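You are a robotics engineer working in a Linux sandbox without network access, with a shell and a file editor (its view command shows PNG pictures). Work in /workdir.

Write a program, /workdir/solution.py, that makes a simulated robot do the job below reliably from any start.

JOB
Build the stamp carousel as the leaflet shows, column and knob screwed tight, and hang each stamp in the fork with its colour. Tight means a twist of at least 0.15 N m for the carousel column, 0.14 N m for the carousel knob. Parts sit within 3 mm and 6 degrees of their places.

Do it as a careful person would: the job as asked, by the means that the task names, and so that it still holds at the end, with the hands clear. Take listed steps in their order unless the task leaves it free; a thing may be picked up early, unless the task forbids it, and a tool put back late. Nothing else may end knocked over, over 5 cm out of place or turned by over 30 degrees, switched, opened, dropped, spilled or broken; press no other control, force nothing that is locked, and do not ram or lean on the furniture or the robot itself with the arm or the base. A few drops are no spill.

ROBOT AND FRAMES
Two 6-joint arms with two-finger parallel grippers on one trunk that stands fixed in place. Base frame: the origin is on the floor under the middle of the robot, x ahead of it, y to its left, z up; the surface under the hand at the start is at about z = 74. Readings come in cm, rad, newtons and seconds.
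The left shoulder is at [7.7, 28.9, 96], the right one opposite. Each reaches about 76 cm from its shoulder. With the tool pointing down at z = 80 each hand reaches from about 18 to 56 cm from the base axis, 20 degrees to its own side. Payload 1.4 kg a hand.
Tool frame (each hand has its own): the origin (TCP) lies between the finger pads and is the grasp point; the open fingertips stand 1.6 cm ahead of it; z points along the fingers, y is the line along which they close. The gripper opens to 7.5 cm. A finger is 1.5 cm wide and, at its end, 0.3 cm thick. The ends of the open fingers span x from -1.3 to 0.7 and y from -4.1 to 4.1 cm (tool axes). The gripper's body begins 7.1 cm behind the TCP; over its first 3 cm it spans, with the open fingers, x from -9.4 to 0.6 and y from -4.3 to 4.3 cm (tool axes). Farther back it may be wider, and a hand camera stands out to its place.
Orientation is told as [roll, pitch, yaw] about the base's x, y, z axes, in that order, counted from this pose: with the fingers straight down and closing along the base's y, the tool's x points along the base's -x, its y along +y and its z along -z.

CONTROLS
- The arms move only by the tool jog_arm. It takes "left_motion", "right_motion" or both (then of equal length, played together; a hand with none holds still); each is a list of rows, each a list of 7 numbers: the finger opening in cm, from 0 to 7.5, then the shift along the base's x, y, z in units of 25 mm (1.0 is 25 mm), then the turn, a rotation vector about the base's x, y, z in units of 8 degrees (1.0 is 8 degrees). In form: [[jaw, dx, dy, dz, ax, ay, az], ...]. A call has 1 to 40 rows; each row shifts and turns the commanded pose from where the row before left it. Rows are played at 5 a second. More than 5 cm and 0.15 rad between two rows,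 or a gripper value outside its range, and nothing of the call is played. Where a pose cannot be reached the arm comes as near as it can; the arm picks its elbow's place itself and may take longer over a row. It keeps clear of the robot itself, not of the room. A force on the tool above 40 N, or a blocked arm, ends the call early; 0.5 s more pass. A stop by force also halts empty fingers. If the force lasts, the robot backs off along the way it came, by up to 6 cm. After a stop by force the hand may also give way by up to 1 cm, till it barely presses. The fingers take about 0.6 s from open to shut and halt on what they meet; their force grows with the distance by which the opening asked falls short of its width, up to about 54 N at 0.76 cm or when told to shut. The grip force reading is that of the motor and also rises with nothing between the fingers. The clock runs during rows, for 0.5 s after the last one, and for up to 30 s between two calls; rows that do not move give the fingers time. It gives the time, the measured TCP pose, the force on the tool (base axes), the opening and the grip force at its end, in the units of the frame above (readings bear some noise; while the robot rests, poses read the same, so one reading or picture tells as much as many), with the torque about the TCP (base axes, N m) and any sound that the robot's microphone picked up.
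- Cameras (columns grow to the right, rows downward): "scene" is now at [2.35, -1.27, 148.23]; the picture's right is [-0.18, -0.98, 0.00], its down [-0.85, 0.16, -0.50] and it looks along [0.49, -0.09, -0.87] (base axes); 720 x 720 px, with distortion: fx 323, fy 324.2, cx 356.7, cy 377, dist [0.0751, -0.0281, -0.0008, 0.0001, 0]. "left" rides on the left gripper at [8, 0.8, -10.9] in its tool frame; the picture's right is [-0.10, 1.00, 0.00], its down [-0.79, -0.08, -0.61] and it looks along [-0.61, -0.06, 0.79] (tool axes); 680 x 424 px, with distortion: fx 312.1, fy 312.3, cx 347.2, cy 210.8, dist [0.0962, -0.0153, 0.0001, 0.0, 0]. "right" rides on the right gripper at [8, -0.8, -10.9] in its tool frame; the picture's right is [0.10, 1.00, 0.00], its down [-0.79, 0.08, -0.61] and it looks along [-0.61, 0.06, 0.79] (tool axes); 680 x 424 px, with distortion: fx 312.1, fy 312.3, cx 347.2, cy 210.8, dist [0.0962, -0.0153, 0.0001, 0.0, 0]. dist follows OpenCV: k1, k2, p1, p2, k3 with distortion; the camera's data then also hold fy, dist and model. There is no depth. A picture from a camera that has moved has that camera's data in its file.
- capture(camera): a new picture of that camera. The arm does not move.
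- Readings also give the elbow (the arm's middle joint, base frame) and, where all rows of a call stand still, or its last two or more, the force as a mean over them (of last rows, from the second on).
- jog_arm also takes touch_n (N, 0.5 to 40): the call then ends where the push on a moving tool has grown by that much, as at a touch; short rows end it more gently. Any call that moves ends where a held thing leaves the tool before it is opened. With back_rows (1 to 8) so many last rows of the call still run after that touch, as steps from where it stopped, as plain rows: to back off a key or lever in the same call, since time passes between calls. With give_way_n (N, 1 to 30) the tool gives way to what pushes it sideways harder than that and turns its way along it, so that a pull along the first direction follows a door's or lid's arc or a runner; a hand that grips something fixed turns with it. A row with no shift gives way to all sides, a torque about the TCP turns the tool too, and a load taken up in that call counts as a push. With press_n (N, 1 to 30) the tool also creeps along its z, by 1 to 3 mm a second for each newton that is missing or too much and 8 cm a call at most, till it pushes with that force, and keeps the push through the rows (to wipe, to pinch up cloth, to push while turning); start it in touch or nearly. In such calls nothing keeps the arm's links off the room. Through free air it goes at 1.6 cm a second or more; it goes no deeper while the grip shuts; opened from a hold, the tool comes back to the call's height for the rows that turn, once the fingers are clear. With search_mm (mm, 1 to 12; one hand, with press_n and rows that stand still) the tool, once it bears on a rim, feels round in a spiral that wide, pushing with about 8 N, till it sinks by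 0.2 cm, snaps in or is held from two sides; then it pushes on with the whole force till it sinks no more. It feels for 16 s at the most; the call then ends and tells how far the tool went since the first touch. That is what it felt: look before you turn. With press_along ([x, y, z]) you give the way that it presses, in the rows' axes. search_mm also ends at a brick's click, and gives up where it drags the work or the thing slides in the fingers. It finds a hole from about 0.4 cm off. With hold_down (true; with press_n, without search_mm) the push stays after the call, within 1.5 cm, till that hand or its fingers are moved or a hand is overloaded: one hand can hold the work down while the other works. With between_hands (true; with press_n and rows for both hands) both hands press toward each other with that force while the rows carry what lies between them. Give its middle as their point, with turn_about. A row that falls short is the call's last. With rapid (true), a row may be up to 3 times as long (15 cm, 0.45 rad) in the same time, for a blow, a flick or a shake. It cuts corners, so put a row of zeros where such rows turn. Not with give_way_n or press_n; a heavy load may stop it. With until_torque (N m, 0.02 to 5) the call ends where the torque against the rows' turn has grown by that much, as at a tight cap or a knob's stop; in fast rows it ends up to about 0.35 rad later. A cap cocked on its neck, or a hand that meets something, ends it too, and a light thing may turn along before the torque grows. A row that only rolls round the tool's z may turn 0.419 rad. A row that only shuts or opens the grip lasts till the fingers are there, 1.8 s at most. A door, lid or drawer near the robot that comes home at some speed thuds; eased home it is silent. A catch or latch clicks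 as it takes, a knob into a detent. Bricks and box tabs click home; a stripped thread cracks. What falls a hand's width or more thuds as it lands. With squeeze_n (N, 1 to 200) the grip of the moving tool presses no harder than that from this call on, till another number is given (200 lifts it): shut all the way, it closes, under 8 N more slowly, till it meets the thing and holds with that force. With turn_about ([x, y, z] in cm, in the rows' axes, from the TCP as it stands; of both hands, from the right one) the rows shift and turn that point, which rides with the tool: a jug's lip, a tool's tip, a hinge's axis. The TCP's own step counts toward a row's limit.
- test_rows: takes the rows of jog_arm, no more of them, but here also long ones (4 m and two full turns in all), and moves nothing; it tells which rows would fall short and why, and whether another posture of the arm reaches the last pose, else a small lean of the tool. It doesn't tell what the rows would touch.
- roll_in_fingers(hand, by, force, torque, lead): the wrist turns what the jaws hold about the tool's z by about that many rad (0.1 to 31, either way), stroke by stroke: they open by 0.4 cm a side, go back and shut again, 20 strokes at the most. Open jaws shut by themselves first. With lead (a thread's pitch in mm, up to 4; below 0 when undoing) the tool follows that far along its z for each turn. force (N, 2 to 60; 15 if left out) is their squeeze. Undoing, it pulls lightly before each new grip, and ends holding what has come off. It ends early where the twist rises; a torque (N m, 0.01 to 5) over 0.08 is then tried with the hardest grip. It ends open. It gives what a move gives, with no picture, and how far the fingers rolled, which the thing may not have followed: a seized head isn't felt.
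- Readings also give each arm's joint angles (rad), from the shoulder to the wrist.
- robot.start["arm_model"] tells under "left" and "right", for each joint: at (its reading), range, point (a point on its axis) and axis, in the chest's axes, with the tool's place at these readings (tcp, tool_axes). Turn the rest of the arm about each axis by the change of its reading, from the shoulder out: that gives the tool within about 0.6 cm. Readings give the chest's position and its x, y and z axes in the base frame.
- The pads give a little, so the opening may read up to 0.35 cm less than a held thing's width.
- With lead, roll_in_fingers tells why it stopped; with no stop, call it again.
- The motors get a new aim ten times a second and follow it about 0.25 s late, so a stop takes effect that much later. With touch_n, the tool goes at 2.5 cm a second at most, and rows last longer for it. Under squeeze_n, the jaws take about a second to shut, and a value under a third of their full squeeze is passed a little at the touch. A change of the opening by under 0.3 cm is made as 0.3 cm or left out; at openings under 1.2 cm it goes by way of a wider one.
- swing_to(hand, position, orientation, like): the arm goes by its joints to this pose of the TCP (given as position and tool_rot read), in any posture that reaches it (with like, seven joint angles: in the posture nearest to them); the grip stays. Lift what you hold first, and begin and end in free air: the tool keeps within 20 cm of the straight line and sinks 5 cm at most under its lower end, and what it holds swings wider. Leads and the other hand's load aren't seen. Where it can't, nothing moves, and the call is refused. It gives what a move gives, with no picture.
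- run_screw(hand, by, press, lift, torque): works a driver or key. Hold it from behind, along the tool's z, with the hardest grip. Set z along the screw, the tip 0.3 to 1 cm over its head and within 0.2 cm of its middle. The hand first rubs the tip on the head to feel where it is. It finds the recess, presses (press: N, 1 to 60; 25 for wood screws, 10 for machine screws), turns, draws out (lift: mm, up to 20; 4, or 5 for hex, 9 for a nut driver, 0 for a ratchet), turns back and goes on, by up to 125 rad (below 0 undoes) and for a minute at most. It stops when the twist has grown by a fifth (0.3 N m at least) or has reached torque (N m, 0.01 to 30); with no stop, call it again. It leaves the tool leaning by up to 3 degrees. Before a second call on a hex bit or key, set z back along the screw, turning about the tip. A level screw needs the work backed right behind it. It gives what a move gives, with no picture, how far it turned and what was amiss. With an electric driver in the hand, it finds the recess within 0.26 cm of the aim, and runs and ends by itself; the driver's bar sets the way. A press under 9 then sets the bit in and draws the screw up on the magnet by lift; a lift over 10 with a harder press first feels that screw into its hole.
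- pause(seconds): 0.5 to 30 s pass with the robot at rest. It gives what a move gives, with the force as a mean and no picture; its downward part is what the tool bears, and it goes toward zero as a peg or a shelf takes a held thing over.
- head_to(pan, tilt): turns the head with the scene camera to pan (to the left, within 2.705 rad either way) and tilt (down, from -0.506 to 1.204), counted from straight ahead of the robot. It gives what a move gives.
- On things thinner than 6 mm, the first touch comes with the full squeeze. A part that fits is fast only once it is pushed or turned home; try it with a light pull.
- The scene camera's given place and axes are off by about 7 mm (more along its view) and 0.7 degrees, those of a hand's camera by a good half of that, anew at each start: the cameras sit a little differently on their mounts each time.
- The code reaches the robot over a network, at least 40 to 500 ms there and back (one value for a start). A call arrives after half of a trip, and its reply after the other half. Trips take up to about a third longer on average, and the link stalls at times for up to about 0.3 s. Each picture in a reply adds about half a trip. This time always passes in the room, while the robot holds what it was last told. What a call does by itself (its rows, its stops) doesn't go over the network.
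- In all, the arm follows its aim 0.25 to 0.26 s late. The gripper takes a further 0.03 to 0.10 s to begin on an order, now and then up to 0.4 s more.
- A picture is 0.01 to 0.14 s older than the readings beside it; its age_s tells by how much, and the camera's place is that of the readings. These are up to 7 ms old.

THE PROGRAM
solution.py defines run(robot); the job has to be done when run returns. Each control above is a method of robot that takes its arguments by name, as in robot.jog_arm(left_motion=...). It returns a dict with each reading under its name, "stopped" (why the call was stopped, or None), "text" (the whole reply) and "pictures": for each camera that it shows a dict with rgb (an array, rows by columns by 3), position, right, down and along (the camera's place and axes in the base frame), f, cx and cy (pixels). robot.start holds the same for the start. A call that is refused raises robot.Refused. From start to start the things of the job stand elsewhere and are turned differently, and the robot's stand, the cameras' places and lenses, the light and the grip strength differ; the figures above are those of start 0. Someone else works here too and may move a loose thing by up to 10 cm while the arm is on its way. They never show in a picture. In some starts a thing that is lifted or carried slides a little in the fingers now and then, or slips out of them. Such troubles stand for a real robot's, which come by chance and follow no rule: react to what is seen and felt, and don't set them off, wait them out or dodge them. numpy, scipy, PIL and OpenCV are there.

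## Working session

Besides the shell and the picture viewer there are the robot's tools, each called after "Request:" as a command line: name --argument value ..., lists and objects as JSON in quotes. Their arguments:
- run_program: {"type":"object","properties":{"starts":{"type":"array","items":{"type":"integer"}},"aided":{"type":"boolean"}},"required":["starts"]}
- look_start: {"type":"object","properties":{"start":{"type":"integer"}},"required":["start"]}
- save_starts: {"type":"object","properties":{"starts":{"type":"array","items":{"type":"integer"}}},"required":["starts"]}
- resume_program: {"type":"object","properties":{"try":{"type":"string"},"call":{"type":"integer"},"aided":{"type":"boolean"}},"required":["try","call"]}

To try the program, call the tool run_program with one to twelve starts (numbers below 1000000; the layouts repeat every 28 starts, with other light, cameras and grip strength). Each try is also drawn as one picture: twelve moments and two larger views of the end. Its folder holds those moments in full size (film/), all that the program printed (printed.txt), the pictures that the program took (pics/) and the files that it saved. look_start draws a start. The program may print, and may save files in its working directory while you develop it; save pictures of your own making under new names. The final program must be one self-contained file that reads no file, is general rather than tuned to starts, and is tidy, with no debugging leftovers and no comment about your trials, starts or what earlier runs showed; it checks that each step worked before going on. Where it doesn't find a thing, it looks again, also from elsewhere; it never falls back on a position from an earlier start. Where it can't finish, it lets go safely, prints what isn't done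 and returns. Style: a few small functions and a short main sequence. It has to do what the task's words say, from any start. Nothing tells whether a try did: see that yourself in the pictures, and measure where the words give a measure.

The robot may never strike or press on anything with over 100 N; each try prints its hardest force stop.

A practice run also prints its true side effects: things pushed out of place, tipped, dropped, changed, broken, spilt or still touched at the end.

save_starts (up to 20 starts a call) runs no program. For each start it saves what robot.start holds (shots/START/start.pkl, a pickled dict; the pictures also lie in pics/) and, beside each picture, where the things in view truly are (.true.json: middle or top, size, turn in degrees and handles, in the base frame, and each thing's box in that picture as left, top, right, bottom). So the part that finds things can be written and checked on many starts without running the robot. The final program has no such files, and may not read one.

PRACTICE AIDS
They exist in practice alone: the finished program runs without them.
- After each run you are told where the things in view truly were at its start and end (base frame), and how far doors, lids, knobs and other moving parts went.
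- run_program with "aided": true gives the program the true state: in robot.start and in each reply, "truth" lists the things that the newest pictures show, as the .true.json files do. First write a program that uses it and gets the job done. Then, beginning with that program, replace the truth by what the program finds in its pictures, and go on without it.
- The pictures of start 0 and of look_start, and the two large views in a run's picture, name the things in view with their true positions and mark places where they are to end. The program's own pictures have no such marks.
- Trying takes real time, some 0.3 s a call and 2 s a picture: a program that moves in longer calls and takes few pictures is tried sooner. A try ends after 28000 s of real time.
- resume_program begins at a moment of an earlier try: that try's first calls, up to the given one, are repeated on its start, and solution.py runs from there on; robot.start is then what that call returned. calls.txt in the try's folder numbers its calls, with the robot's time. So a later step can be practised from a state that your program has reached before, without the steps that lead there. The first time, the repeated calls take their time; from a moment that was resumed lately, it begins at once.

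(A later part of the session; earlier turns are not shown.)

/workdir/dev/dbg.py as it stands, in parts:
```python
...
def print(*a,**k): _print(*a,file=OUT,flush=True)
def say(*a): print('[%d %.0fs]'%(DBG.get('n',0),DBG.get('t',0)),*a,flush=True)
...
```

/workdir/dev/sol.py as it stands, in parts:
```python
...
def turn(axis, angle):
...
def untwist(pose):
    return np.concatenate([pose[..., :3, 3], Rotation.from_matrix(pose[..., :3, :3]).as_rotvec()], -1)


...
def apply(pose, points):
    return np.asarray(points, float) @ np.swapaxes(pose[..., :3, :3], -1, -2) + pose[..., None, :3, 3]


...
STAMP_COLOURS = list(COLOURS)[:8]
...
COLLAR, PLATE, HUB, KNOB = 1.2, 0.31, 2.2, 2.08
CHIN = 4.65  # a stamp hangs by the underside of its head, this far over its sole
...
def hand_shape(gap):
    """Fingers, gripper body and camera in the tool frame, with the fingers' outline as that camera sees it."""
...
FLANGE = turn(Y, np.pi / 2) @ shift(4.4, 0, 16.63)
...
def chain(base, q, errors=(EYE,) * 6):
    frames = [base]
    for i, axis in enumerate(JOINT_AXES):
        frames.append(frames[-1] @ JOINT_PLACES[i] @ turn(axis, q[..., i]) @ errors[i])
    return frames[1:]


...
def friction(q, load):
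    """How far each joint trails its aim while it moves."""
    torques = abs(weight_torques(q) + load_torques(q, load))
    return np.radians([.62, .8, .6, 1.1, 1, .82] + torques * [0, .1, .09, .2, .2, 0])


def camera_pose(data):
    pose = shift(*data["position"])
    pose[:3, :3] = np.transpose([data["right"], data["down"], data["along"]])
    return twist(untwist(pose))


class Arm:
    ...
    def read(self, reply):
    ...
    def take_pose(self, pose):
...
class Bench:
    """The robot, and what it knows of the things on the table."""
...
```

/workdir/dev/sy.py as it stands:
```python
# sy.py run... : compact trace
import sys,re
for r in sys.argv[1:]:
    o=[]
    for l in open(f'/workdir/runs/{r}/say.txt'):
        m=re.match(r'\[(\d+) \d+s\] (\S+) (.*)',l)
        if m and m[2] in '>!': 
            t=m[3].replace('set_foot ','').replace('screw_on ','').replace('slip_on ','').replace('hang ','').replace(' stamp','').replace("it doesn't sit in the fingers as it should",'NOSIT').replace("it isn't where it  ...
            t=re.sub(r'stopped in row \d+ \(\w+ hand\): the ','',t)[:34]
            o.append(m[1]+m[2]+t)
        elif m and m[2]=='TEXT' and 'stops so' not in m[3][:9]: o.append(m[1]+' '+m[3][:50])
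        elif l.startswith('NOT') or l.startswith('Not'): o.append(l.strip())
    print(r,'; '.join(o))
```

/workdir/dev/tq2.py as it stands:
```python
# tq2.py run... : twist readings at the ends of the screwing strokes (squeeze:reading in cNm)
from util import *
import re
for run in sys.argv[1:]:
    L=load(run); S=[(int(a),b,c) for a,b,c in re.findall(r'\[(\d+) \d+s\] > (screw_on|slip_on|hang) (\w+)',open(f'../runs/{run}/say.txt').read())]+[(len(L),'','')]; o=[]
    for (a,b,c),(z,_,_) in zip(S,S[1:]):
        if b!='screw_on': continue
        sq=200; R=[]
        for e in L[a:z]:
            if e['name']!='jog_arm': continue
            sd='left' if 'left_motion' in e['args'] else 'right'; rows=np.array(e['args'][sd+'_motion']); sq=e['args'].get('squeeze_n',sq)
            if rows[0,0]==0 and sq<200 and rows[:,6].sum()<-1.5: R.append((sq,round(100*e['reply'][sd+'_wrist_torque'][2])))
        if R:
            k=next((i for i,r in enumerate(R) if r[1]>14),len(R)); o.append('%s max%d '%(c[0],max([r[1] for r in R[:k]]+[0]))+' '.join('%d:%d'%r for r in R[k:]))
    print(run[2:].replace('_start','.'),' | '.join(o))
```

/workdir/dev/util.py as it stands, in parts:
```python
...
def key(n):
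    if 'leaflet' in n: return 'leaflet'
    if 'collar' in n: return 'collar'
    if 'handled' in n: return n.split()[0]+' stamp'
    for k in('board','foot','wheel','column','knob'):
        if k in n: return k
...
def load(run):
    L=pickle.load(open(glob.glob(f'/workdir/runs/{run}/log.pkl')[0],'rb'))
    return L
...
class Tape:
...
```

```bash
cd /workdir/dev; python3 tq2.py $(ls ../runs | grep -E '^02[34]_')
```

```text
3.0 c max6 19:20 23:26 27:35 | k max9 19:23 23:31
3.1 c max8 19:17 23:32 | k max9 19:29
3.11 c max12 19:24 23:22 27:27 31:32 | k max7 19:30
3.12 c max8 19:28 23:35 | k max9 19:26 23:26 27:26 31:32
3.13 c max14 19:20 23:16 27:24 31:22 35:26 39:38 | k max8 19:16 23:25 27:25 31:21 35:31
3.14 c max6 19:19 23:8 23:22 27:10 27:30 | k max9 19:31
3.16 c max7 19:21 23:20 27:19 31:16 35:21 39:24 43:28 47:48 | k max10 19:21 23:21 27:22 31:40
3.19 c max10 19:20 23:19 27:20 31:24 35:23 39:25 43:51
3.2 c max13 19:21 23:25 27:35 | k max11 19:27 23:26 27:24 31:25 35:38
3.26 c max7 19:15 23:35 | k max13 19:27 23:29
3.27 c max6 19:25 23:14 23:33 | k max8 19:29
3.4 c max8 19:17 23:20 27:29 | k max9 19:24 23:19 27:22 31:27 35:29
4.15 c max13 19:29 | k max7 19:16 23:21 27:28 31:33
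4.17 c max8 19:27 23:4 23:19 27:2 27:29 | k max7 19:24 23:23 27:22 31:28 35:28 39:37
4.18 c max6 19:19 23:15 27:20 31:17 35:19 39:27 43:20 47:21 51:42 | k max9 19:28 23:26 27:34
4.19 c max8 19:18 23:22 27:27 31:23 35:26 39:24 43:37 | k max13 19:22 23:16 27:23 31:22 35:19 39:23 43:34
4.20 c max14 19:18 23:18 27:12 27:24 31:13 31:26 35:25 39:14 39:22 43:14 43:28 47:31 | k max9 19:20 23:22 27:15 31:22 35:24 39:19 43:22 47:33
4.21 c max9 19:19 23:23 27:35 | k max9 19:19 23:25 27:45
4.3 c max10 19:23 23:33 | k max7 19:16 23:30
4.5 c max12 19:28 23:28 27:35 | k max13 19:17 23:31
4.6 c max8 19:22 23:15 27:19 31:18 35:19 39:15 43:39 | k max9 19:16 23:41
4.7 c max12 19:31 | k max10 19:26 23:14 23:35
4.8 c max12 19:19 23:19 27:32 | k max9 19:19 23:20 27:35
4.9 c max8 19:17 23:7 23:27 27:10 27:27 31:11 31:32 | k max10 19:25 23:28 27:12 27:5
```

```bash
cd /workdir/dev; cat > tq3.py <<'E'
# tq3.py run... : stroke readings with the true yaw of the screwed part and of the foot after each regrip
from util import *
import re
for run in sys.argv[1:]:
    L=load(run); S=[(int(a),b,c) for a,b,c in re.findall(r'\[(\d+) \d+s\] > (screw_on|slip_on|hang) (\w+)',open(f'../runs/{run}/say.txt').read())]+[(len(L),'','')]
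    for (a,b,c),(z,_,_) in zip(S,S[1:]):
        if b!='screw_on': continue
        sq=200; R=[]; last=None; q=0
        for e in L[a:z]:
            if e['name']=='capture':
                T={key(t['name']):t for t in e['reply'].get('truth',[])}
                if c in T and 'foot' in T:
                    s='[%d%s f%d]'%(T[c]['yaw'],'' if c=='column' or 'column' not in T else ' c%d'%T['column']['yaw'],T['foot']['yaw'])
                    if R and R[-1][0]!='[': R.append(s)
            if e['name']!='jog_arm': continue
            sd='left' if 'left_motion' in e['args'] else 'right'; rows=np.array(e['args'][sd+'_motion']); sq=e['args'].get('squeeze_n',sq)
            if rows[0,0]==0 and sq<200 and rows[:,6].sum()<-1.5: R.append('%d:%d(%d)'%(sq,round(100*e['reply'][sd+'_wrist_torque'][2]),rows[:,6].sum()*8))
        k=next((i for i,r in enumerate(R) if r[0]!='[' and int(re.findall(r':(-?\d+)',r)[0])>14),len(R))
        if R: print(run[2:],c[0],*R[k:])
E
python3 tq3.py 024_start18 024_start20 024_start6 023_start16 024_start17 024_start9 024_start19; ls ../runs/024_start18
```

```text
4_start18 c 19:19(-77) [-22 f-66] 23:15(-77) [-33 f-67] 27:20(-77) [-33 f-67] 31:17(-77) [-33 f-67] 35:19(-77) [-33 f-67] 39:27(-76) [-34 f-68] 43:20(-77) [-34 f-68] 47:21(-77) [-34 f-68] 51:42(-77) [-36 f-70]
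4_start18 k 19:28(-76) [164 c-36 f-70] 23:26(-77) [164 c-36 f-70] 27:34(-77) [164 c-36 f-70]
4_start20 c 19:18(-72) [6 f-52] 23:18(-77) [6 f-52] 27:12(-77) 27:24(-76) [6 f-52] 31:13(-77) 31:26(-76) [5 f-52] 35:25(-77) [5 f-53] 39:14(-77) 39:22(-75) [5 f-53] 43:14(-77) 43:28(-75) [5 f-53] 47:31(-76) [5 f-53]
4_start20 k 19:20(-76) [92 c5 f-53] 23:22(-77) [92 c5 f-53] 27:15(-77) [92 c5 f-53] 31:22(-77) [91 c5 f-53] 35:24(-77) [91 c5 f-53] 39:19(-77) [91 c5 f-53] 43:22(-77) [91 c4 f-53] 47:33(-77) [91 c4 f-54]
4_start6 c 19:22(-77) [38 f-126] 23:15(-77) [31 f-126] 27:19(-77) [31 f-126] 31:18(-77) [31 f-126] 35:19(-77) [30 f-127] 39:15(-77) [29 f-128] 43:39(-77) [24 f-133]
4_start6 k 19:16(-76) [-120 c23 f-134] 23:41(-77) [-120 c23 f-134]
3_start16 c 19:21(-77) [-19 f-66] 23:20(-77) [-31 f-66] 27:19(-77) [-32 f-67] 31:16(-77) [-32 f-67] 35:21(-77) [-32 f-67] 39:24(-77) [-32 f-67] 43:28(-77) [-32 f-67] 47:48(-77) [-40 f-75]
3_start16 k 19:21(-75) [70 c-40 f-75] 23:21(-77) [70 c-40 f-75] 27:22(-76) [70 c-40 f-75] 31:40(-77) [70 c-40 f-75]
4_start17 c 19:27(-77) [65 f-60] 23:4(-77) 23:19(-76) [62 f-60] 27:2(-77) 27:29(-76) [62 f-60]
4_start17 k 19:24(-76) [44 c62 f-60] 23:23(-77) [44 c62 f-60] 27:22(-77) [44 c62 f-60] 31:28(-77) [44 c62 f-60] 35:28(-77) [44 c62 f-60] 39:37(-77) [44 c61 f-61]
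4_start9 c 19:17(-77) [-10 f-113] 23:7(-77) 23:27(-76) [-25 f-113] 27:10(-77) 27:27(-76) [-25 f-113] 31:11(-77) 31:32(-75) [-25 f-114]
4_start9 k 19:25(-75) [12 c-25 f-114] 23:28(-77) [12 c-25 f-114] 27:12(-77) 27:5(-75)
4_start19 c 19:18(-76) [28 f-133] 23:22(-77) [12 f-134] 27:27(-76) [12 f-134] 31:23(-77) [12 f-134] 35:26(-76) [12 f-134] 39:24(-76) [12 f-134] 43:37(-77) [11 f-134]
4_start19 k 19:22(-72) [-49 c11 f-135] 23:16(-76) [-49 c11 f-135] 27:23(-76) [-49 c11 f-135] 31:22(-77) [-49 c11 f-135] 35:19(-77) [-50 c11 f-135] 39:23(-77) [-50 c11 f-135] 43:34(-76) [-50 c10 f-135]
calls.txt
film
film.png
log.pkl
pics
printed.txt
say.txt
solution.py
```

```bash
cd /workdir/dev; cat > hs2.py <<'E'
# per hang: true/est (radius, lateral, rise, spin) at the looks near the fork
from util import *
import re
A=[]
for run in sys.argv[1:]:
    L=load(run); S=[(int(a),c) for a,c in re.findall(r'\[(\d+) \d+s\] > hang (\w+)',open(f'../runs/{run}/say.txt').read())]+[(len(L),'')]
    for (a,c),(z,_) in zip(S,S[1:]):
        k=STAMP_COLOURS.index(c); rows=[]
        for i in range(a,z):
            e=L[i]
            if 'est' not in e or c+' stamp' not in e['est']['things']: continue
            T={key(t['name']):t for t in e['reply'].get('truth',[])}; w=T.get('wheel'); t=T.get(c+' stamp')
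            W=e['est']['things']['wheel'][0]@turn(Z,k*np.pi/4); P=inv(W)@e['est']['things'][c+' stamp'][0]; p=(P@[0,0,3.2,1])[:3]
            if norm(p-[8,0,-.5])>4 or not(w and t): continue
            q=(turn(Z,-np.radians(w['yaw']+45*k))@[*np.subtract(t['centre'],w['centre']),1])[:3]
            cam=e['args']['camera']; gap=e['est']['arms'][cam][2] if cam!='scene' else 9
            tip=np.nan
            if gap<3: tip=apply(inv(W)@e['est']['arms'][cam][1],hand_shape(round(gap,1)).skin)[:,2].min()-PLATE
            rows.append((i,gap,*p[:2],p[2]+1.14,(np.degrees(np.arctan2(P[1,0],P[0,0]))+45)%90-45,*q[:2],q[2]+2.2,(t['yaw']-w['yaw']-45*k+45)%90-45,tip,(P@[0,0,CHIN,1])[0],t['tilt']))
        if rows: A.append((run,c,np.array(rows)))
pickle.dump(A,open('hs2.pkl','wb'))
E
python3 hs2.py $(ls ../runs | grep -E '^024_'); python3 - <<'E'
import pickle,numpy as np
np.set_printoptions(precision=2,suppress=True,linewidth=170)
A=pickle.load(open('hs2.pkl','rb'))
G={'out':[],'in':[],'rel':[],'scene':[]}
for run,c,R in A:
    o=R[(R[:,1]<3)&(R[:,2]>9.5)]; i=R[(R[:,1]<3)&(R[:,2]<9.5)]
    if not len(i) or not len(o): continue
    r=R[(R[:,0]>i[-1,0])]
    if len(r)<2: continue
    G['out'].append(o[-1]);G['in'].append(i[-1]);G['rel'].append(r[0]);G['scene'].append(r[1])
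    if abs(r[1,9])>4 or abs(r[1,6]-6.6)>.28: print(run[4:],c,int(i[-1,0]),'spin true/est',*['%d/%.0f'%(x[9],x[5]) for x in (o[-1],i[-1],r[0],r[1])],'r',*['%.2f/%.2f'%(x[6],x[2]) for x in (i[-1],r[0],r[1])],'tilt',i[-1][12],r[1][12])
for k,v in G.items():
    v=np.array(v); print(k,len(v))
    for n,x in (('est r',v[:,2]),('true r',v[:,6]),('dr',v[:,6]-v[:,2]),('est y',v[:,3]),('est rise',v[:,4]),('true rise',v[:,8]),('tip',v[:,10]),('true spin',v[:,9]),('dspin',v[:,9]-v[:,5])): print('  %-10s'%n,np.percentile(x,[0,5,25,50,75,95,100]))
E
```

```text
start15 blue 488 spin true/est 0/-1 0/-0 0/0 0/1 r 6.40/6.39 6.31/6.34 6.31/6.36 tilt 1.0 0.0
start17 yellow 580 spin true/est 2/0 2/2 9/-1 9/-1 r 6.77/6.83 6.67/6.63 6.67/6.65 tilt 1.0 0.0
start17 pink 660 spin true/est -1/-1 -1/-1 -2/-0 -2/4 r 6.42/6.38 6.28/6.34 6.28/6.33 tilt 1.0 0.0
start18 blue 582 spin true/est -3/-2 -2/-2 -2/1 -2/-1 r 6.67/6.70 6.29/6.37 6.29/6.38 tilt 1.0 0.0
start19 blue 619 spin true/est -1/-0 -1/1 -1/0 -1/-3 r 7.03/6.98 6.94/6.88 6.94/6.94 tilt 1.0 0.0
start19 purple 690 spin true/est 1/-0 4/3 6/-1 6/3 r 6.63/6.67 6.66/6.65 6.66/6.65 tilt 1.0 0.0
start20 red 518 spin true/est 2/1 0/-1 0/2 0/1 r 7.07/7.12 7.02/7.10 7.02/7.10 tilt 1.0 0.0
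start20 purple 686 spin true/est -2/-2 -1/-1 -2/-1 -2/-2 r 6.93/6.88 6.93/6.87 6.93/6.86 tilt 1.0 0.0
start20 purple 713 spin true/est -3/-1 -3/-1 -1/-1 -1/-1 r 6.65/6.45 6.30/6.26 6.30/6.28 tilt 1.0 0.0
start20 green 853 spin true/est 0/0 -2/-1 -3/-0 -3/-1 r 6.40/6.46 6.30/6.39 6.30/6.38 tilt 0.0 0.0
start21 yellow 568 spin true/est -2/-0 -1/0 -5/-1 -5/-0 r 6.66/6.70 7.03/6.90 7.03/6.95 tilt 1.0 0.0
start21 purple 641 spin true/est 2/1 4/2 5/1 5/3 r 6.48/6.49 6.41/6.40 6.41/6.40 tilt 1.0 0.0
start7 blue 485 spin true/est 2/0 2/1 0/-0 0/-0 r 6.69/6.80 6.29/6.39 6.29/6.39 tilt 0.0 0.0
start8 pink 737 spin true/est 0/-1 -1/-0 2/0 2/0 r 8.55/8.41 16.17/6.55 16.17/6.55 tilt 5.0 94.0
out 103
  est r      [ 9.89 10.17 10.45 10.6  10.76 10.94 11.2 ]
  true r     [ 9.78 10.1  10.42 10.58 10.77 10.95 11.17]
  dr         [-0.15 -0.11 -0.05 -0.01  0.02  0.09  0.12]
  est y      [-0.86 -0.43 -0.19  0.01  0.14  0.39  0.74]
  est rise   [0.28 0.55 0.84 1.07 1.36 1.68 1.99]
  true rise  [0.3  0.5  0.85 1.1  1.4  1.69 1.9 ]
  tip        [-2.07  0.29  0.71  1.01  1.3   1.82  2.51]
  true spin  [-3. -2. -1.  0.  1.  2.  4.]
  dspin      [-2.38 -1.62 -0.67 -0.05  0.75  1.7   2.37]
in 103
  est r      [6.27 6.34 6.47 6.68 6.82 7.   8.41]
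  true r     [6.28 6.35 6.49 6.67 6.8  7.07 8.55]
  dr         [-0.2  -0.09 -0.04 -0.    0.05  0.14  0.24]
  est y      [-0.22 -0.14 -0.07  0.01  0.06  0.14  0.78]
  est rise   [0.28 0.75 1.   1.17 1.32 1.79 2.01]
  true rise  [0.5  0.7  1.   1.2  1.3  1.79 1.9 ]
  tip        [-1.91  0.56  0.91  1.04  1.35  2.04  2.27]
  true spin  [-4. -3. -1.  0.  1.  2.  4.]
  dspin      [-2.14 -1.44 -0.68  0.    0.58  1.46  1.82]
rel 103
  est r      [6.26 6.35 6.46 6.55 6.66 6.82 7.1 ]
  true r     [ 6.28  6.31  6.44  6.58  6.67  6.84 16.17]
  dr         [-0.22 -0.09 -0.04  0.01  0.05  0.13  9.62]
  est y      [-0.17 -0.12 -0.06 -0.02  0.03  0.12  0.18]
  est rise   [-0.02 -0.01 -0.    0.    0.01  0.02  1.17]
  true rise  [-9.  -0.  -0.  -0.  -0.  -0.   1.2]
  tip        [nan nan nan nan nan nan nan]
  true spin  [-5. -3. -1.  0.  1.  4.  9.]
  dspin      [-4.4  -2.73 -1.47 -0.42  1.29  3.79 10.04]
scene 103
  est r      [6.28 6.37 6.46 6.56 6.67 6.83 7.1 ]
  true r     [ 6.28  6.31  6.44  6.58  6.67  6.84 16.17]
  dr         [-0.22 -0.08 -0.04 -0.    0.04  0.1   9.62]
  est y      [-0.15 -0.11 -0.06 -0.01  0.02  0.11  0.15]
  est rise   [-0.01 -0.    0.    0.01  0.01  0.03  0.04]
  true rise  [-9. -0. -0. -0. -0. -0. -0.]
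  tip        [nan nan nan nan nan nan nan]
  true spin  [-5. -3. -1.  0.  1.  4.  9.]
  dspin      [-5.67 -3.8  -1.46 -0.24  1.45  3.03 10.32]
```

```bash
cd /workdir/dev; cat lg.py; python3 sy.py 024_start7 024_start5 024_start18 023_start16 024_start6 | cut -c1-900
```

```text
# lg.py run [from [to]] : one line per call
from util import *
L=load(sys.argv[1]); a=int(sys.argv[2]) if len(sys.argv)>2 else 0; b=int(sys.argv[3]) if len(sys.argv)>3 else len(L)
only=sys.argv[4] if len(sys.argv)>4 else ''
for i in range(len(L))[a:b]:
    e=L[i]; r=e['reply']
    if e['name']=='capture':
        if only=='m': continue
        s=''
        if 'est' in e:
            s=' '.join('%s:%s'%(f[0][:4],'%.2f/%.1f'%f[1:] if f[0]!='SEARCH' else '%s=%d'%f[1:]) for f in e['est']['fits']).replace('0.','.')
        if only not in('','l','m'):
            s=' '.join(x for x in s.split() if any(o[:4] in x or o=='collar' and x[0]=='c' and x[1] in '12' for o in only.split(',')))
            for o in only.split(','):
                for n,(P,_) in e.get('est',{}).get('things',{}).items():
                    c=[t for t in r.get('truth',[]) if key(t['name'])==key(n.replace('stamp','handled'))]
                    if o in n and c:
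                        t=min(c,key=lambda t:norm(centre(n,P)-t['centre'])); s+=' |%s %s t%d e%s t%.0f'%(n[:3],str(t['centre']).replace(' ',''),t['tilt'],str((centre(n,P)-t['centre']).round(2).tolist()).replace(' ','').replace('0.','.'),np.degrees(tilt(P)))
                        if n=='wheel' or 'stamp' in n: s+=' y%d/%d'%(t['yaw'],(np.degrees(np.arctan2(P[1,0],P[0,0]))-t['yaw']+45)%90-45)
        print(i,'LOOK',e['args']['camera'][0],s)
    elif 'left_position' in r and only!='l':
        sd='left' if 'left_motion' in e['args'] or e['args'].get('hand')=='left' else 'right'; rows=e['args'].get(sd+'_motion',[])
        x=''
        if 'steer' in e: x=' qerr %s'%np.degrees(e['steer'][2]-e['steer'][1][-1]).round(1)
        print(i,'%.0fs'%r['time_s'],sd[0],len(rows),'%.1f,%.1f,%.1f'%tuple(r[sd+'_position']),'g%.1f'%r[sd+'_finger_gap'],'F%d,%d,%d'%tuple(np.round(r[sd+'_ft_force'])),'T%.2f'%r[sd+'_wrist_torque'][2],x if only=='m' else '',r.get('stopped') or '',r.get('sound') or '')
024_start7 13>foot; 19!foot the fingers missed it; 24>foot; 31>set_down right foot; 40>column; 138>c1; 170>wheel; 207>c2; 241>knob; 248>set_down right knob; 387>red; 410>teal; 433>orange; 456>blue; 464>set_down right blue; 498>yellow; 520>purple; 541>green; 563>pink
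024_start5 13>foot; 20>set_down left foot; 29>column; 145>c1; 175>wheel; 212>c2; 239>knob; 247>set_down right knob; 395>red; 422>teal; 448>orange; 479>blue; 491!blue the fingers missed it; 496>blue; 508>set_down right blue; 524>set_down right blue; 561>yellow; 573>set_down left yellow; 606>purple; 636>green; 666>pink; 707>pink; 748>blue; 771>pink
024_start18 13>foot; 20>set_down right foot; 29>column; 187>c1; 222>wheel; 261>c2; 298>knob; 308>set_down right knob; 481>red; 498>refind red []; 508>teal; 533>orange; 566>blue; 596>yellow; 620>purple; 630!purple the fingers missed it; 635>purple; 662>green; 688>pink; 700!pink the fingers missed it; 705>pink; 747>orange
023_start16 13>foot; 19!foot the fingers missed it; 24>foot; 33>set_down right foot; 42>column; 191>c1; 243>wheel; 281>c2; 311>knob; 319>set_down right knob; 463>red; 484>orange; 507>yellow; 522>refind yellow []; 530>green; 538>set_down left green; 567>teal; 589>blue; 610>purple; 631>pink; 664>yellow
024_start6 13>foot; 20>set_down left foot; 29>column; 36>set_down right column; 179>c1; 224>wheel; 258>c2; 289>knob; 297>set_down right knob; 439>red; 464>teal; 488>orange; 518>blue; 543!blue it isn't in its place; 545>blue; 546>yellow; 561>refind yellow []; 569!yellow it isn't in its place; 570>yellow; 600>purple; 627>green; 657>pink; 672!pink the wheel isn't as it was; 672>put_away right pink; 674>set_down right pink; 683>pink
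```

```bash
cd /workdir/dev; python3 lg.py 024_start7 14 24 foot;  python3 lg.py 023_start16 14 24 foot; echo; python3 lg.py 024_start5 483 496 blue; echo; python3 lg.py 024_start18 623 635 purple; echo;  python3 lg.py 024_start18 693 705 pink; echo; python3 lg.py 024_start6 668 675 pink,wheel
```

```text
14 44s r 20 53.6,-5.0,82.4 g3.2 F0,0,0 T0.00   
15 LOOK r foot:.90/.9 |foo [56.0,-4.0,76.3] t0 e[.47,-.16,.0] t0
16 46s r 7 56.0,-4.0,78.9 g3.2 F2,1,0 T-0.02   
17 LOOK r foot:.90/.8 |foo [56.0,-4.0,76.3] t0 e[.47,-.16,.0] t0
18 47s r 1 55.6,-4.0,78.7 g3.2 F5,1,-1 T0.06   
19 48s r 2 55.5,-4.0,79.9 g0.0 F0,0,0 T0.05   
20 49s r 1 55.5,-4.0,79.9 g0.0 F1,0,1 T-0.02   
21 50s r 2 55.5,-4.0,79.9 g5.0 F-1,-1,0 T0.03   
22 53s r 8 53.4,-5.2,83.6 g5.0 F1,0,0 T-0.02   
23 58s r 20 26.7,-35.9,96.9 g5.0 F0,-1,0 T-0.03   
14 45s r 21 53.8,-4.5,83.2 g3.2 F-4,-2,-1 T-0.01   
15 LOOK r foot:.88/.9 |foo [56.0,-4.0,76.3] t0 e[1.04,.29,-.0] t0
16 48s r 8 55.8,-3.5,79.2 g3.2 F2,1,0 T0.00   
17 LOOK r foot:.89/.9 |foo [56.0,-4.0,76.3] t0 e[1.04,.29,-.01] t0
18 50s r 1 55.6,-3.4,79.2 g3.2 F4,2,-2 T-0.02   
19 51s r 2 55.3,-3.5,80.5 g0.0 F0,-1,0 T-0.01   
20 52s r 1 55.4,-3.6,80.5 g0.0 F1,0,0 T0.01   
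21 54s r 2 55.3,-3.5,80.5 g5.0 F-2,-1,-1 T0.03   
22 56s r 8 53.6,-4.5,84.3 g5.0 F0,0,0 T0.03   
23 61s r 18 26.4,-36.3,96.8 g5.0 F1,0,1 T0.00   

483 LOOK r blue:.93/1.0 |blu [56.6,-38.1,77.6] t17 e[-.25,.46,-.02] t17 y-40/-3
484 1046s r 9 56.0,-38.7,80.5 g4.7 F-3,1,-1 T-0.02   
485 LOOK r blue:.94/1.0 |blu [56.6,-38.1,77.6] t17 e[-.26,.46,-.02] t17 y-40/-3
486 1048s r 1 55.9,-38.7,80.6 g4.7 F-5,2,0 T0.04   
487 1049s r 1 56.7,-39.0,80.8 g4.7 F-6,3,0 T0.04   
488 1050s r 1 55.8,-38.6,79.7 g4.7 F0,1,0 T0.03   
489 1051s r 1 55.8,-38.6,79.7 g4.7 F-5,2,1 T0.01   
490 1052s r 1 56.9,-39.1,81.1 g4.7 F0,0,-2 T0.02   
491 1054s r 2 57.8,-39.7,83.7 g0.0 F-2,1,-1 T0.00   
492 1054s r 1 57.7,-39.8,83.8 g0.0 F2,0,0 T-0.02   
493 1056s r 2 57.7,-39.7,83.8 g5.0 F2,-1,0 T0.05   
494 1058s r 7 56.8,-41.0,88.5 g5.0 F-1,0,-1 T-0.02   
495 1064s r 24 27.1,-36.4,97.7 g5.0 F0,-1,0 T-0.03   

623 1234s r 8 50.8,-37.4,81.7 g4.7 F1,0,0 T-0.02   
624 LOOK r purp:.67/1.0 |pur [51.5,-37.0,77.8] t0 e[-.13,.57,-.01] t0 y-90/0
625 1236s r 1 50.9,-37.4,81.7 g4.7 F-3,0,0 T-0.01   
626 1237s r 1 51.5,-37.4,81.4 g4.7 F-3,0,0 T-0.01   
627 1238s r 1 50.8,-37.3,80.6 g4.7 F0,1,0 T0.00   
628 1238s r 1 50.4,-37.2,80.3 g4.7 F-4,2,0 T-0.01   
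629 1240s r 2 51.9,-37.5,82.2 g4.7 F0,-1,-1 T-0.01   
630 1241s r 2 52.5,-37.3,84.4 g0.0 F1,1,1 T0.01   
631 1242s r 1 52.6,-37.3,84.5 g0.0 F3,0,0 T0.03   
632 1244s r 2 52.6,-37.3,84.5 g5.0 F3,0,0 T0.00   
633 1246s r 8 51.1,-38.1,89.6 g5.0 F2,-1,0 T0.01   
634 1250s r 11 26.8,-36.8,98.0 g5.0 F-2,0,-1 T0.05   

693 1362s r 8 58.1,-24.2,81.5 g4.7 F-2,0,-1 T0.00   
694 LOOK r pink:.74/1.0 |pin [58.6,-24.4,77.8] t0 e[-.12,.62,.02] t0 y40/0
695 1363s r 1 58.0,-24.2,81.5 g4.7 F-3,-1,0 T0.06   
696 1364s r 1 59.0,-24.1,82.1 g4.7 F-5,-2,0 T0.00   
697 1365s r 1 57.0,-24.5,79.6 g4.7 F-1,0,2 T0.03   
698 1366s r 2 58.2,-24.3,81.8 g4.7 F0,0,-1 T-0.05   
699 1367s r 1 58.8,-24.1,82.4 g4.7 F-4,-2,0 T-0.03   
700 1369s r 2 59.2,-24.2,83.4 g0.0 F-4,-1,0 T-0.05   
701 1370s r 1 58.8,-24.4,83.2 g0.0 F6,1,0 T0.02   
702 1371s r 2 58.7,-24.4,83.2 g5.0 F3,2,0 T0.02   
703 1374s r 7 57.9,-23.6,88.3 g5.0 F4,1,1 T0.03   
704 1378s r 18 26.6,-36.8,98.0 g5.0 F1,0,0 T0.06   

668 1394s r 6 54.5,2.4,85.3 g2.1 F2,0,0 T0.00   
669 LOOK r pink:.68/.8 |pin [56.0,1.4,81.7] t3 e[.38,.35,.09] t2 y93/-1 |whe [32.0,-5.0,86.5] t0 e[.44,.01,.05] t0 y-163/0
670 1406s r 32 23.0,0.1,89.3 g2.1 F0,0,0 T-0.02   
671 LOOK r pink:.81/.6 |pin [22.3,-0.2,85.9] t3 e[.52,-.13,.1] t3 y-115/-1 |whe [32.0,-5.0,86.5] t0 e[.44,.0,.05] t0 y-163/0
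672 LOOK s pink:.87/.5 |pin [22.3,-0.2,85.9] t3 e[.41,-.09,.03] t3 y-115/-1 |whe [32.0,-5.0,86.5] t0 e[.45,.01,.05] t0 y-163/0
673 LOOK r pink:.80/.6 |pin [22.3,-0.2,85.9] t3 e[.44,-.1,.06] t3 y-115/0 |whe [32.0,-5.0,86.5] t0 e[.45,.01,.05] t0 y-163/0
674 1410s r 6 22.8,-0.1,91.5 g2.1 F-2,-1,-1 T0.02   
```

```bash
cd /workdir/dev; cat > se.py <<'E'
# se.py run from to : joint readings and aims (deg) against the end of the last drive
from util import *
L=load(sys.argv[1]); ref=None
for i in range(int(sys.argv[2]),int(sys.argv[3])):
    e=L[i]; r=e['reply']
    if e['name']!='jog_arm': print(i,e['name']); continue
    sd='left' if 'left_motion' in e['args'] else 'right'
    if ref is None: ref=e['drive'][1]; print('q',np.degrees(ref).round(),'fr',np.degrees(friction(ref,0)))
    print(i,'%.1f'%r['time_s'],'q',np.degrees(r[sd+'_joint angles']-ref).round(1),'aim',np.degrees(e['steer'][1][-1]-ref).round(1) if 'steer' in e else '')
E
python3 se.py 024_start7 16 22; python3 se.py 024_start5 484 493; python3 se.py 024_start18 623 632; python3 se.py 024_start18 693 702
```

```text
q [ 28.  56. -21.  24.  -1.  -2.] fr [0.62 2.07 1.1  1.28 1.   0.82]
q [-20.  65. -40.  70.  19. 111.] fr [0.62 2.07 1.05 1.11 1.05 0.82]
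q [ -9.  44.  -9.  43.  11. -48.] fr [0.62 1.91 1.06 1.18 1.01 0.82]
q [  14.   60.  -34.   60.  -10. -106.] fr [0.62 2.06 1.07 1.15 1.03 0.82]Traceback (most recent call last):
  File "/workdir/dev/se.py", line 9, in <module>
    print(i,'%.1f'%r['time_s'],'q',np.degrees(r[sd+'_joint angles']-ref).round(1),'aim',np.degrees(e['steer'][1][-1]-ref).round(1) if 'steer' in e else '')
                                              ~~~~~~~~~~~~~~~~~~~~~^~~~
ValueError: operands could not be broadcast together with shapes (7,) (6,) 
Traceback (most recent call last):
  File "/workdir/dev/se.py", line 9, in <module>
    print(i,'%.1f'%r['time_s'],'q',np.degrees(r[sd+'_joint angles']-ref).round(1),'aim',np.degrees(e['steer'][1][-1]-ref).round(1) if 'steer' in e else '')
                                              ~~~~~~~~~~~~~~~~~~~~~^~~~
ValueError: operands could not be broadcast together with shapes (7,) (6,) 
Traceback (most recent call last):
  File "/workdir/dev/se.py", line 9, in <module>
    print(i,'%.1f'%r['time_s'],'q',np.degrees(r[sd+'_joint angles']-ref).round(1),'aim',np.degrees(e['steer'][1][-1]-ref).round(1) if 'steer' in e else '')
                                              ~~~~~~~~~~~~~~~~~~~~~^~~~
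ValueError: operands could not be broadcast together with shapes (7,) (6,) 
Traceback (most recent call last):
  File "/workdir/dev/se.py", line 9, in <module>
    print(i,'%.1f'%r['time_s'],'q',np.degrees(r[sd+'_joint angles']-ref).round(1),'aim',np.degrees(e['steer'][1][-1]-ref).round(1) if 'steer' in e else '')
                                              ~~~~~~~~~~~~~~~~~~~~~^~~~
ValueError: operands could not be broadcast together with shapes (7,) (6,) 
```

```bash
cd /workdir/dev; cat > se.py <<'E'
# se.py run from to : joint readings and aims (deg) against the end of the last drive
from util import *
L=load(sys.argv[1]); ref=None; b=Bench(Tape(L))
for i in range(int(sys.argv[2]),int(sys.argv[3])):
    e=L[i]; r=e['reply']
    if e['name']!='jog_arm': 
        if e['name']=='capture' and e['args']['camera']==sd: a.take_pose(camera_pose(r['pictures'][sd])@inv(a.camera.given)); print(i,'pic   ','q',np.degrees(a.q-ref).round(1))
        continue
    sd='left' if 'left_motion' in e['args'] else 'right'; a=getattr(b,sd); a.read(r)
    if ref is None: ref=e['drive'][1]; print('q',np.degrees(ref).round(),'fr',np.degrees(friction(ref,0)))
    print(i,'%.1f'%r['time_s'],'q',np.degrees(a.q-ref).round(1),'aim',np.degrees(e['steer'][1][-1]-ref).round(1) if 'steer' in e else '')
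E
python3 se.py 024_start7 16 22; python3 se.py 024_start5 484 493; python3 se.py 024_start18 623 632; python3 se.py 024_start18 693 702
```

```text
q [ 28.  56. -21.  24.  -1.  -2.] fr [0.62 2.07 1.1  1.28 1.   0.82]
16 46.0 q [-0.   0.3 -0.6 -0.1  0.1 -0.2] aim [0. 0. 0. 0. 0. 0.]
17 pic    q [-0.1  0.2 -0.3 -0.2  0.2 -0.2]
18 47.2 q [ 0.2  0.1  0.1 -0.1 -0.2  0.4] aim [ 0.6 -1.6  1.1 -0.2 -1.3  1.6]
19 48.4 q [ 0.4 -1.5  0.3  0.9 -0.6  0.8] aim 
20 49.1 q [ 0.3 -1.5  0.3  1.  -0.5  0.8] aim [ 0.4 -1.5  0.3  0.9 -0.6  0.8]
21 50.5 q [ 0.3 -1.5  0.3  1.  -0.5  0.8] aim 
q [-20.  65. -40.  70.  19. 111.] fr [0.62 2.07 1.05 1.11 1.05 0.82]
484 1046.1 q [-0.  -1.3  2.2 -0.4 -0.1  0.1] aim [0. 0. 0. 0. 0. 0.]
485 pic    q [-0.  -1.4  2.1 -0.5 -0.   0. ]
486 1047.8 q [-0.  -1.3  2.   0.  -0.1  0. ] aim [ 0.   1.5 -0.7  0.8 -0.  -0. ]
487 1048.9 q [-0.1 -0.3 -0.3 -0.  -0.1  0.1] aim [ 0.   3.  -3.   0.6 -0.  -0. ]
488 1049.9 q [ 0.   0.   1.4  0.1 -0.1  0.1] aim [ 0.   3.4  0.9  0.5 -0.  -0. ]
489 1051.0 q [-0.   0.1  1.5 -0.  -0.   0. ] aim [ 0.   2.7 -0.7 -0.9 -0.  -0. ]
490 1052.0 q [-0.1 -0.4 -0.9 -0.  -0.1 -0. ] aim [ 0.  -1.6 -2.4 -0.7 -0.  -0. ]
491 1053.5 q [-0.5 -3.2 -1.1 -0.6  0.3  0. ] aim 
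492 1054.5 q [-0.5 -3.3 -1.2 -0.2  0.3  0.1] aim [-0.5 -3.2 -1.1 -0.6  0.3  0. ]
q [ -9.  44.  -9.  43.  11. -48.] fr [0.62 1.91 1.06 1.18 1.01 0.82]
623 1234.0 q [-0.1 -1.6  1.4  0.1 -0.4  0.3] aim [0. 0. 0. 0. 0. 0.]
624 pic    q [-0.1 -1.6  1.3  0.2 -0.4  0.2]
625 1235.6 q [-0.1 -1.5  1.3  0.2 -0.3  0. ] aim [ 0.   1.4 -0.7 -1.   0.8 -0.6]
626 1236.6 q [-0.1 -0.2 -0.2 -0.   0.   0.1] aim [ 0.   3.1 -2.1 -1.3  1.1 -0.5]
627 1237.6 q [-0.1 -0.2  1.6 -0.7  0.1  0. ] aim [ 0.   3.3  0.9 -1.1  0.9 -0.4]
628 1238.5 q [-0.   0.1  1.6 -0.1  0.   0. ] aim [ 0.   3.5 -0.7  0.8  0.7 -0.3]
629 1239.7 q [-0.1 -1.  -0.8  0.3  0.1  0.1] aim [ 0.  -1.5 -2.4  0.6  0.6 -0.2]
630 1241.4 q [ 0.  -3.2 -1.9  1.5  0.6  0.3] aim 
631 1242.4 q [ 0.  -3.3 -2.   1.5  0.7  0.3] aim [ 0.  -3.2 -1.9  1.5  0.6  0.3]
q [  14.   60.  -34.   60.  -10. -106.] fr [0.62 2.06 1.07 1.15 1.03 0.82]
693 1361.5 q [ 0.  -1.8  2.6 -0.7  0.4 -0.2] aim [0. 0. 0. 0. 0. 0.]
694 pic    q [ 0.1 -1.7  2.4 -0.5  0.3 -0.1]
695 1363.1 q [ 0.1 -1.8  2.6 -0.7  0.2  0.1] aim [ 0.1  1.4 -0.7  0.8 -0.7  0.7]
696 1364.1 q [ 0.  -1.  -0.  -0.4  0.1  0.2] aim [ 0.1  3.4 -3.6  1.6 -1.   0.5]
697 1365.0 q [0.1 0.3 2.8 0.4 0.  0.2] aim [ 0.1  4.4  0.9  2.  -0.8  0.4]
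698 1366.2 q [ 0.1 -1.9  2.2 -0.5 -0.   0.1] aim [ 0.1 -1.7 -0.7 -0.9 -0.6 -0.6]
699 1367.2 q [ 0.1 -2.1  1.4 -0.9  0.1  0. ] aim [ 0.1  1.4 -3.2  0.8 -0.5 -0.5]
700 1368.7 q [ 0.1 -2.2 -0.3  0.1 -1.   0.1] aim 
701 1369.7 q [ 0.1 -2.7  1.3 -0.2 -1.   0.1] aim [ 0.1 -2.2 -0.3  0.1 -1.   0.1]
```

```bash
cd /workdir/dev; cat > ds.py <<'E'
# ds.py run... : reading minus target (cm, deg) at the ends of long free drives, in time windows
from util import *
for run in sys.argv[1:]:
    L=load(run); b=Bench(Tape(L))
    for sd in ('right','left'):
        a=getattr(b,sd); R=[]
        for i,e in enumerate(L):
            if 'drive' in e and e['drive'][0]==sd and len(e['args'][sd+'_motion'])>12 and e['args'][sd+'_motion'][0][0]>0:
                P=chain(a.base.given,np.array([e['drive'][1],e['drive'][2]]))[-1]@FLANGE
                R.append([i,*(P[1]-P[0])[:3,3],*np.degrees(untwist(P[1]@inv(P[0]))[3:])])
        R=np.array(R); print(run[4:],sd[0],*[str(np.median(w,0).round(1).tolist()).replace(' ','').replace('0.','.') for w in np.array_split(R,4)])
E
python3 ds.py 024_start18 024_start5 024_start7 024_start20; grep -h TEXT ../runs/024_start*/say.txt | cut -d' ' -f3- | cut -c1-90 | sed 's/[0-9.]\+/N/g' | sort | uniq -c | sort -rn | head
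```

```text
start18 r [85.5,-.0,.2,.2,.3,-.2,-.1] [186.0,-.1,.1,.4,-.0,-.0,.1] [415.0,-.2,.1,.6,.6,-.3,-.3] [704.0,-.3,-.0,.7,-.3,-.0,-.3]
start18 l [209.0,.1,.0,.0,-.1,-.1,.1] [329.0,.1,.1,-.1,-.0,-.0,.2] [531.0,.0,.1,.2,.1,-.5,-.3] [74.0,.0,.1,.2,.1,-.3,.3]
start5 r [106.0,.1,.1,.2,.4,-.2,-.6] [255.0,.0,.1,.4,.2,-.2,-.6] [394.0,-.2,.2,.7,.4,-.4,-.6] [704.0,-.3,.2,.5,-.2,.0,-.1]
start5 l [91.0,.1,-.1,-.0,-.1,-.3,-.1] [25.5,.1,-.1,.1,-.0,-.3,.1] [592.5,-.1,-.1,-.0,-.1,-.1,-.0] [759.0,-.1,-.1,.1,-.1,-.3,.0]
start7 r [41.0,.0,.1,-.0,.1,-.4,-.4] [169.0,.0,.0,-.1,-.2,.1,-.5] [317.0,-.1,.1,.0,.5,-.4,-.1] [517.5,.0,.1,.1,-.2,.1,-.1]
start7 l [15.0,.0,-.0,-.1,-.2,.1,-.1] [239.0,-.0,.0,.1,.0,-.1,.1] [431.0,.1,.1,-.1,.5,.0,.3] [574.0,.1,-.0,.0,.0,-.2,.2]
start20 r [94.5,.1,.1,.1,.3,-.3,-.3] [251.0,.0,.0,.3,-.0,-.3,-.4] [458.5,-.0,.1,.5,.2,-.5,-.5] [801.0,-.3,.2,-.0,-.5,.5,-.2]
start20 l [218.0,.0,-.1,.1,-.2,-.2,-.0] [503.0,.0,-.1,-.0,-.1,.1,.0] [72.0,.1,-.0,.2,.1,-.2,.3] [83.0,.2,-.1,-.1,-.0,.0,.1]
```

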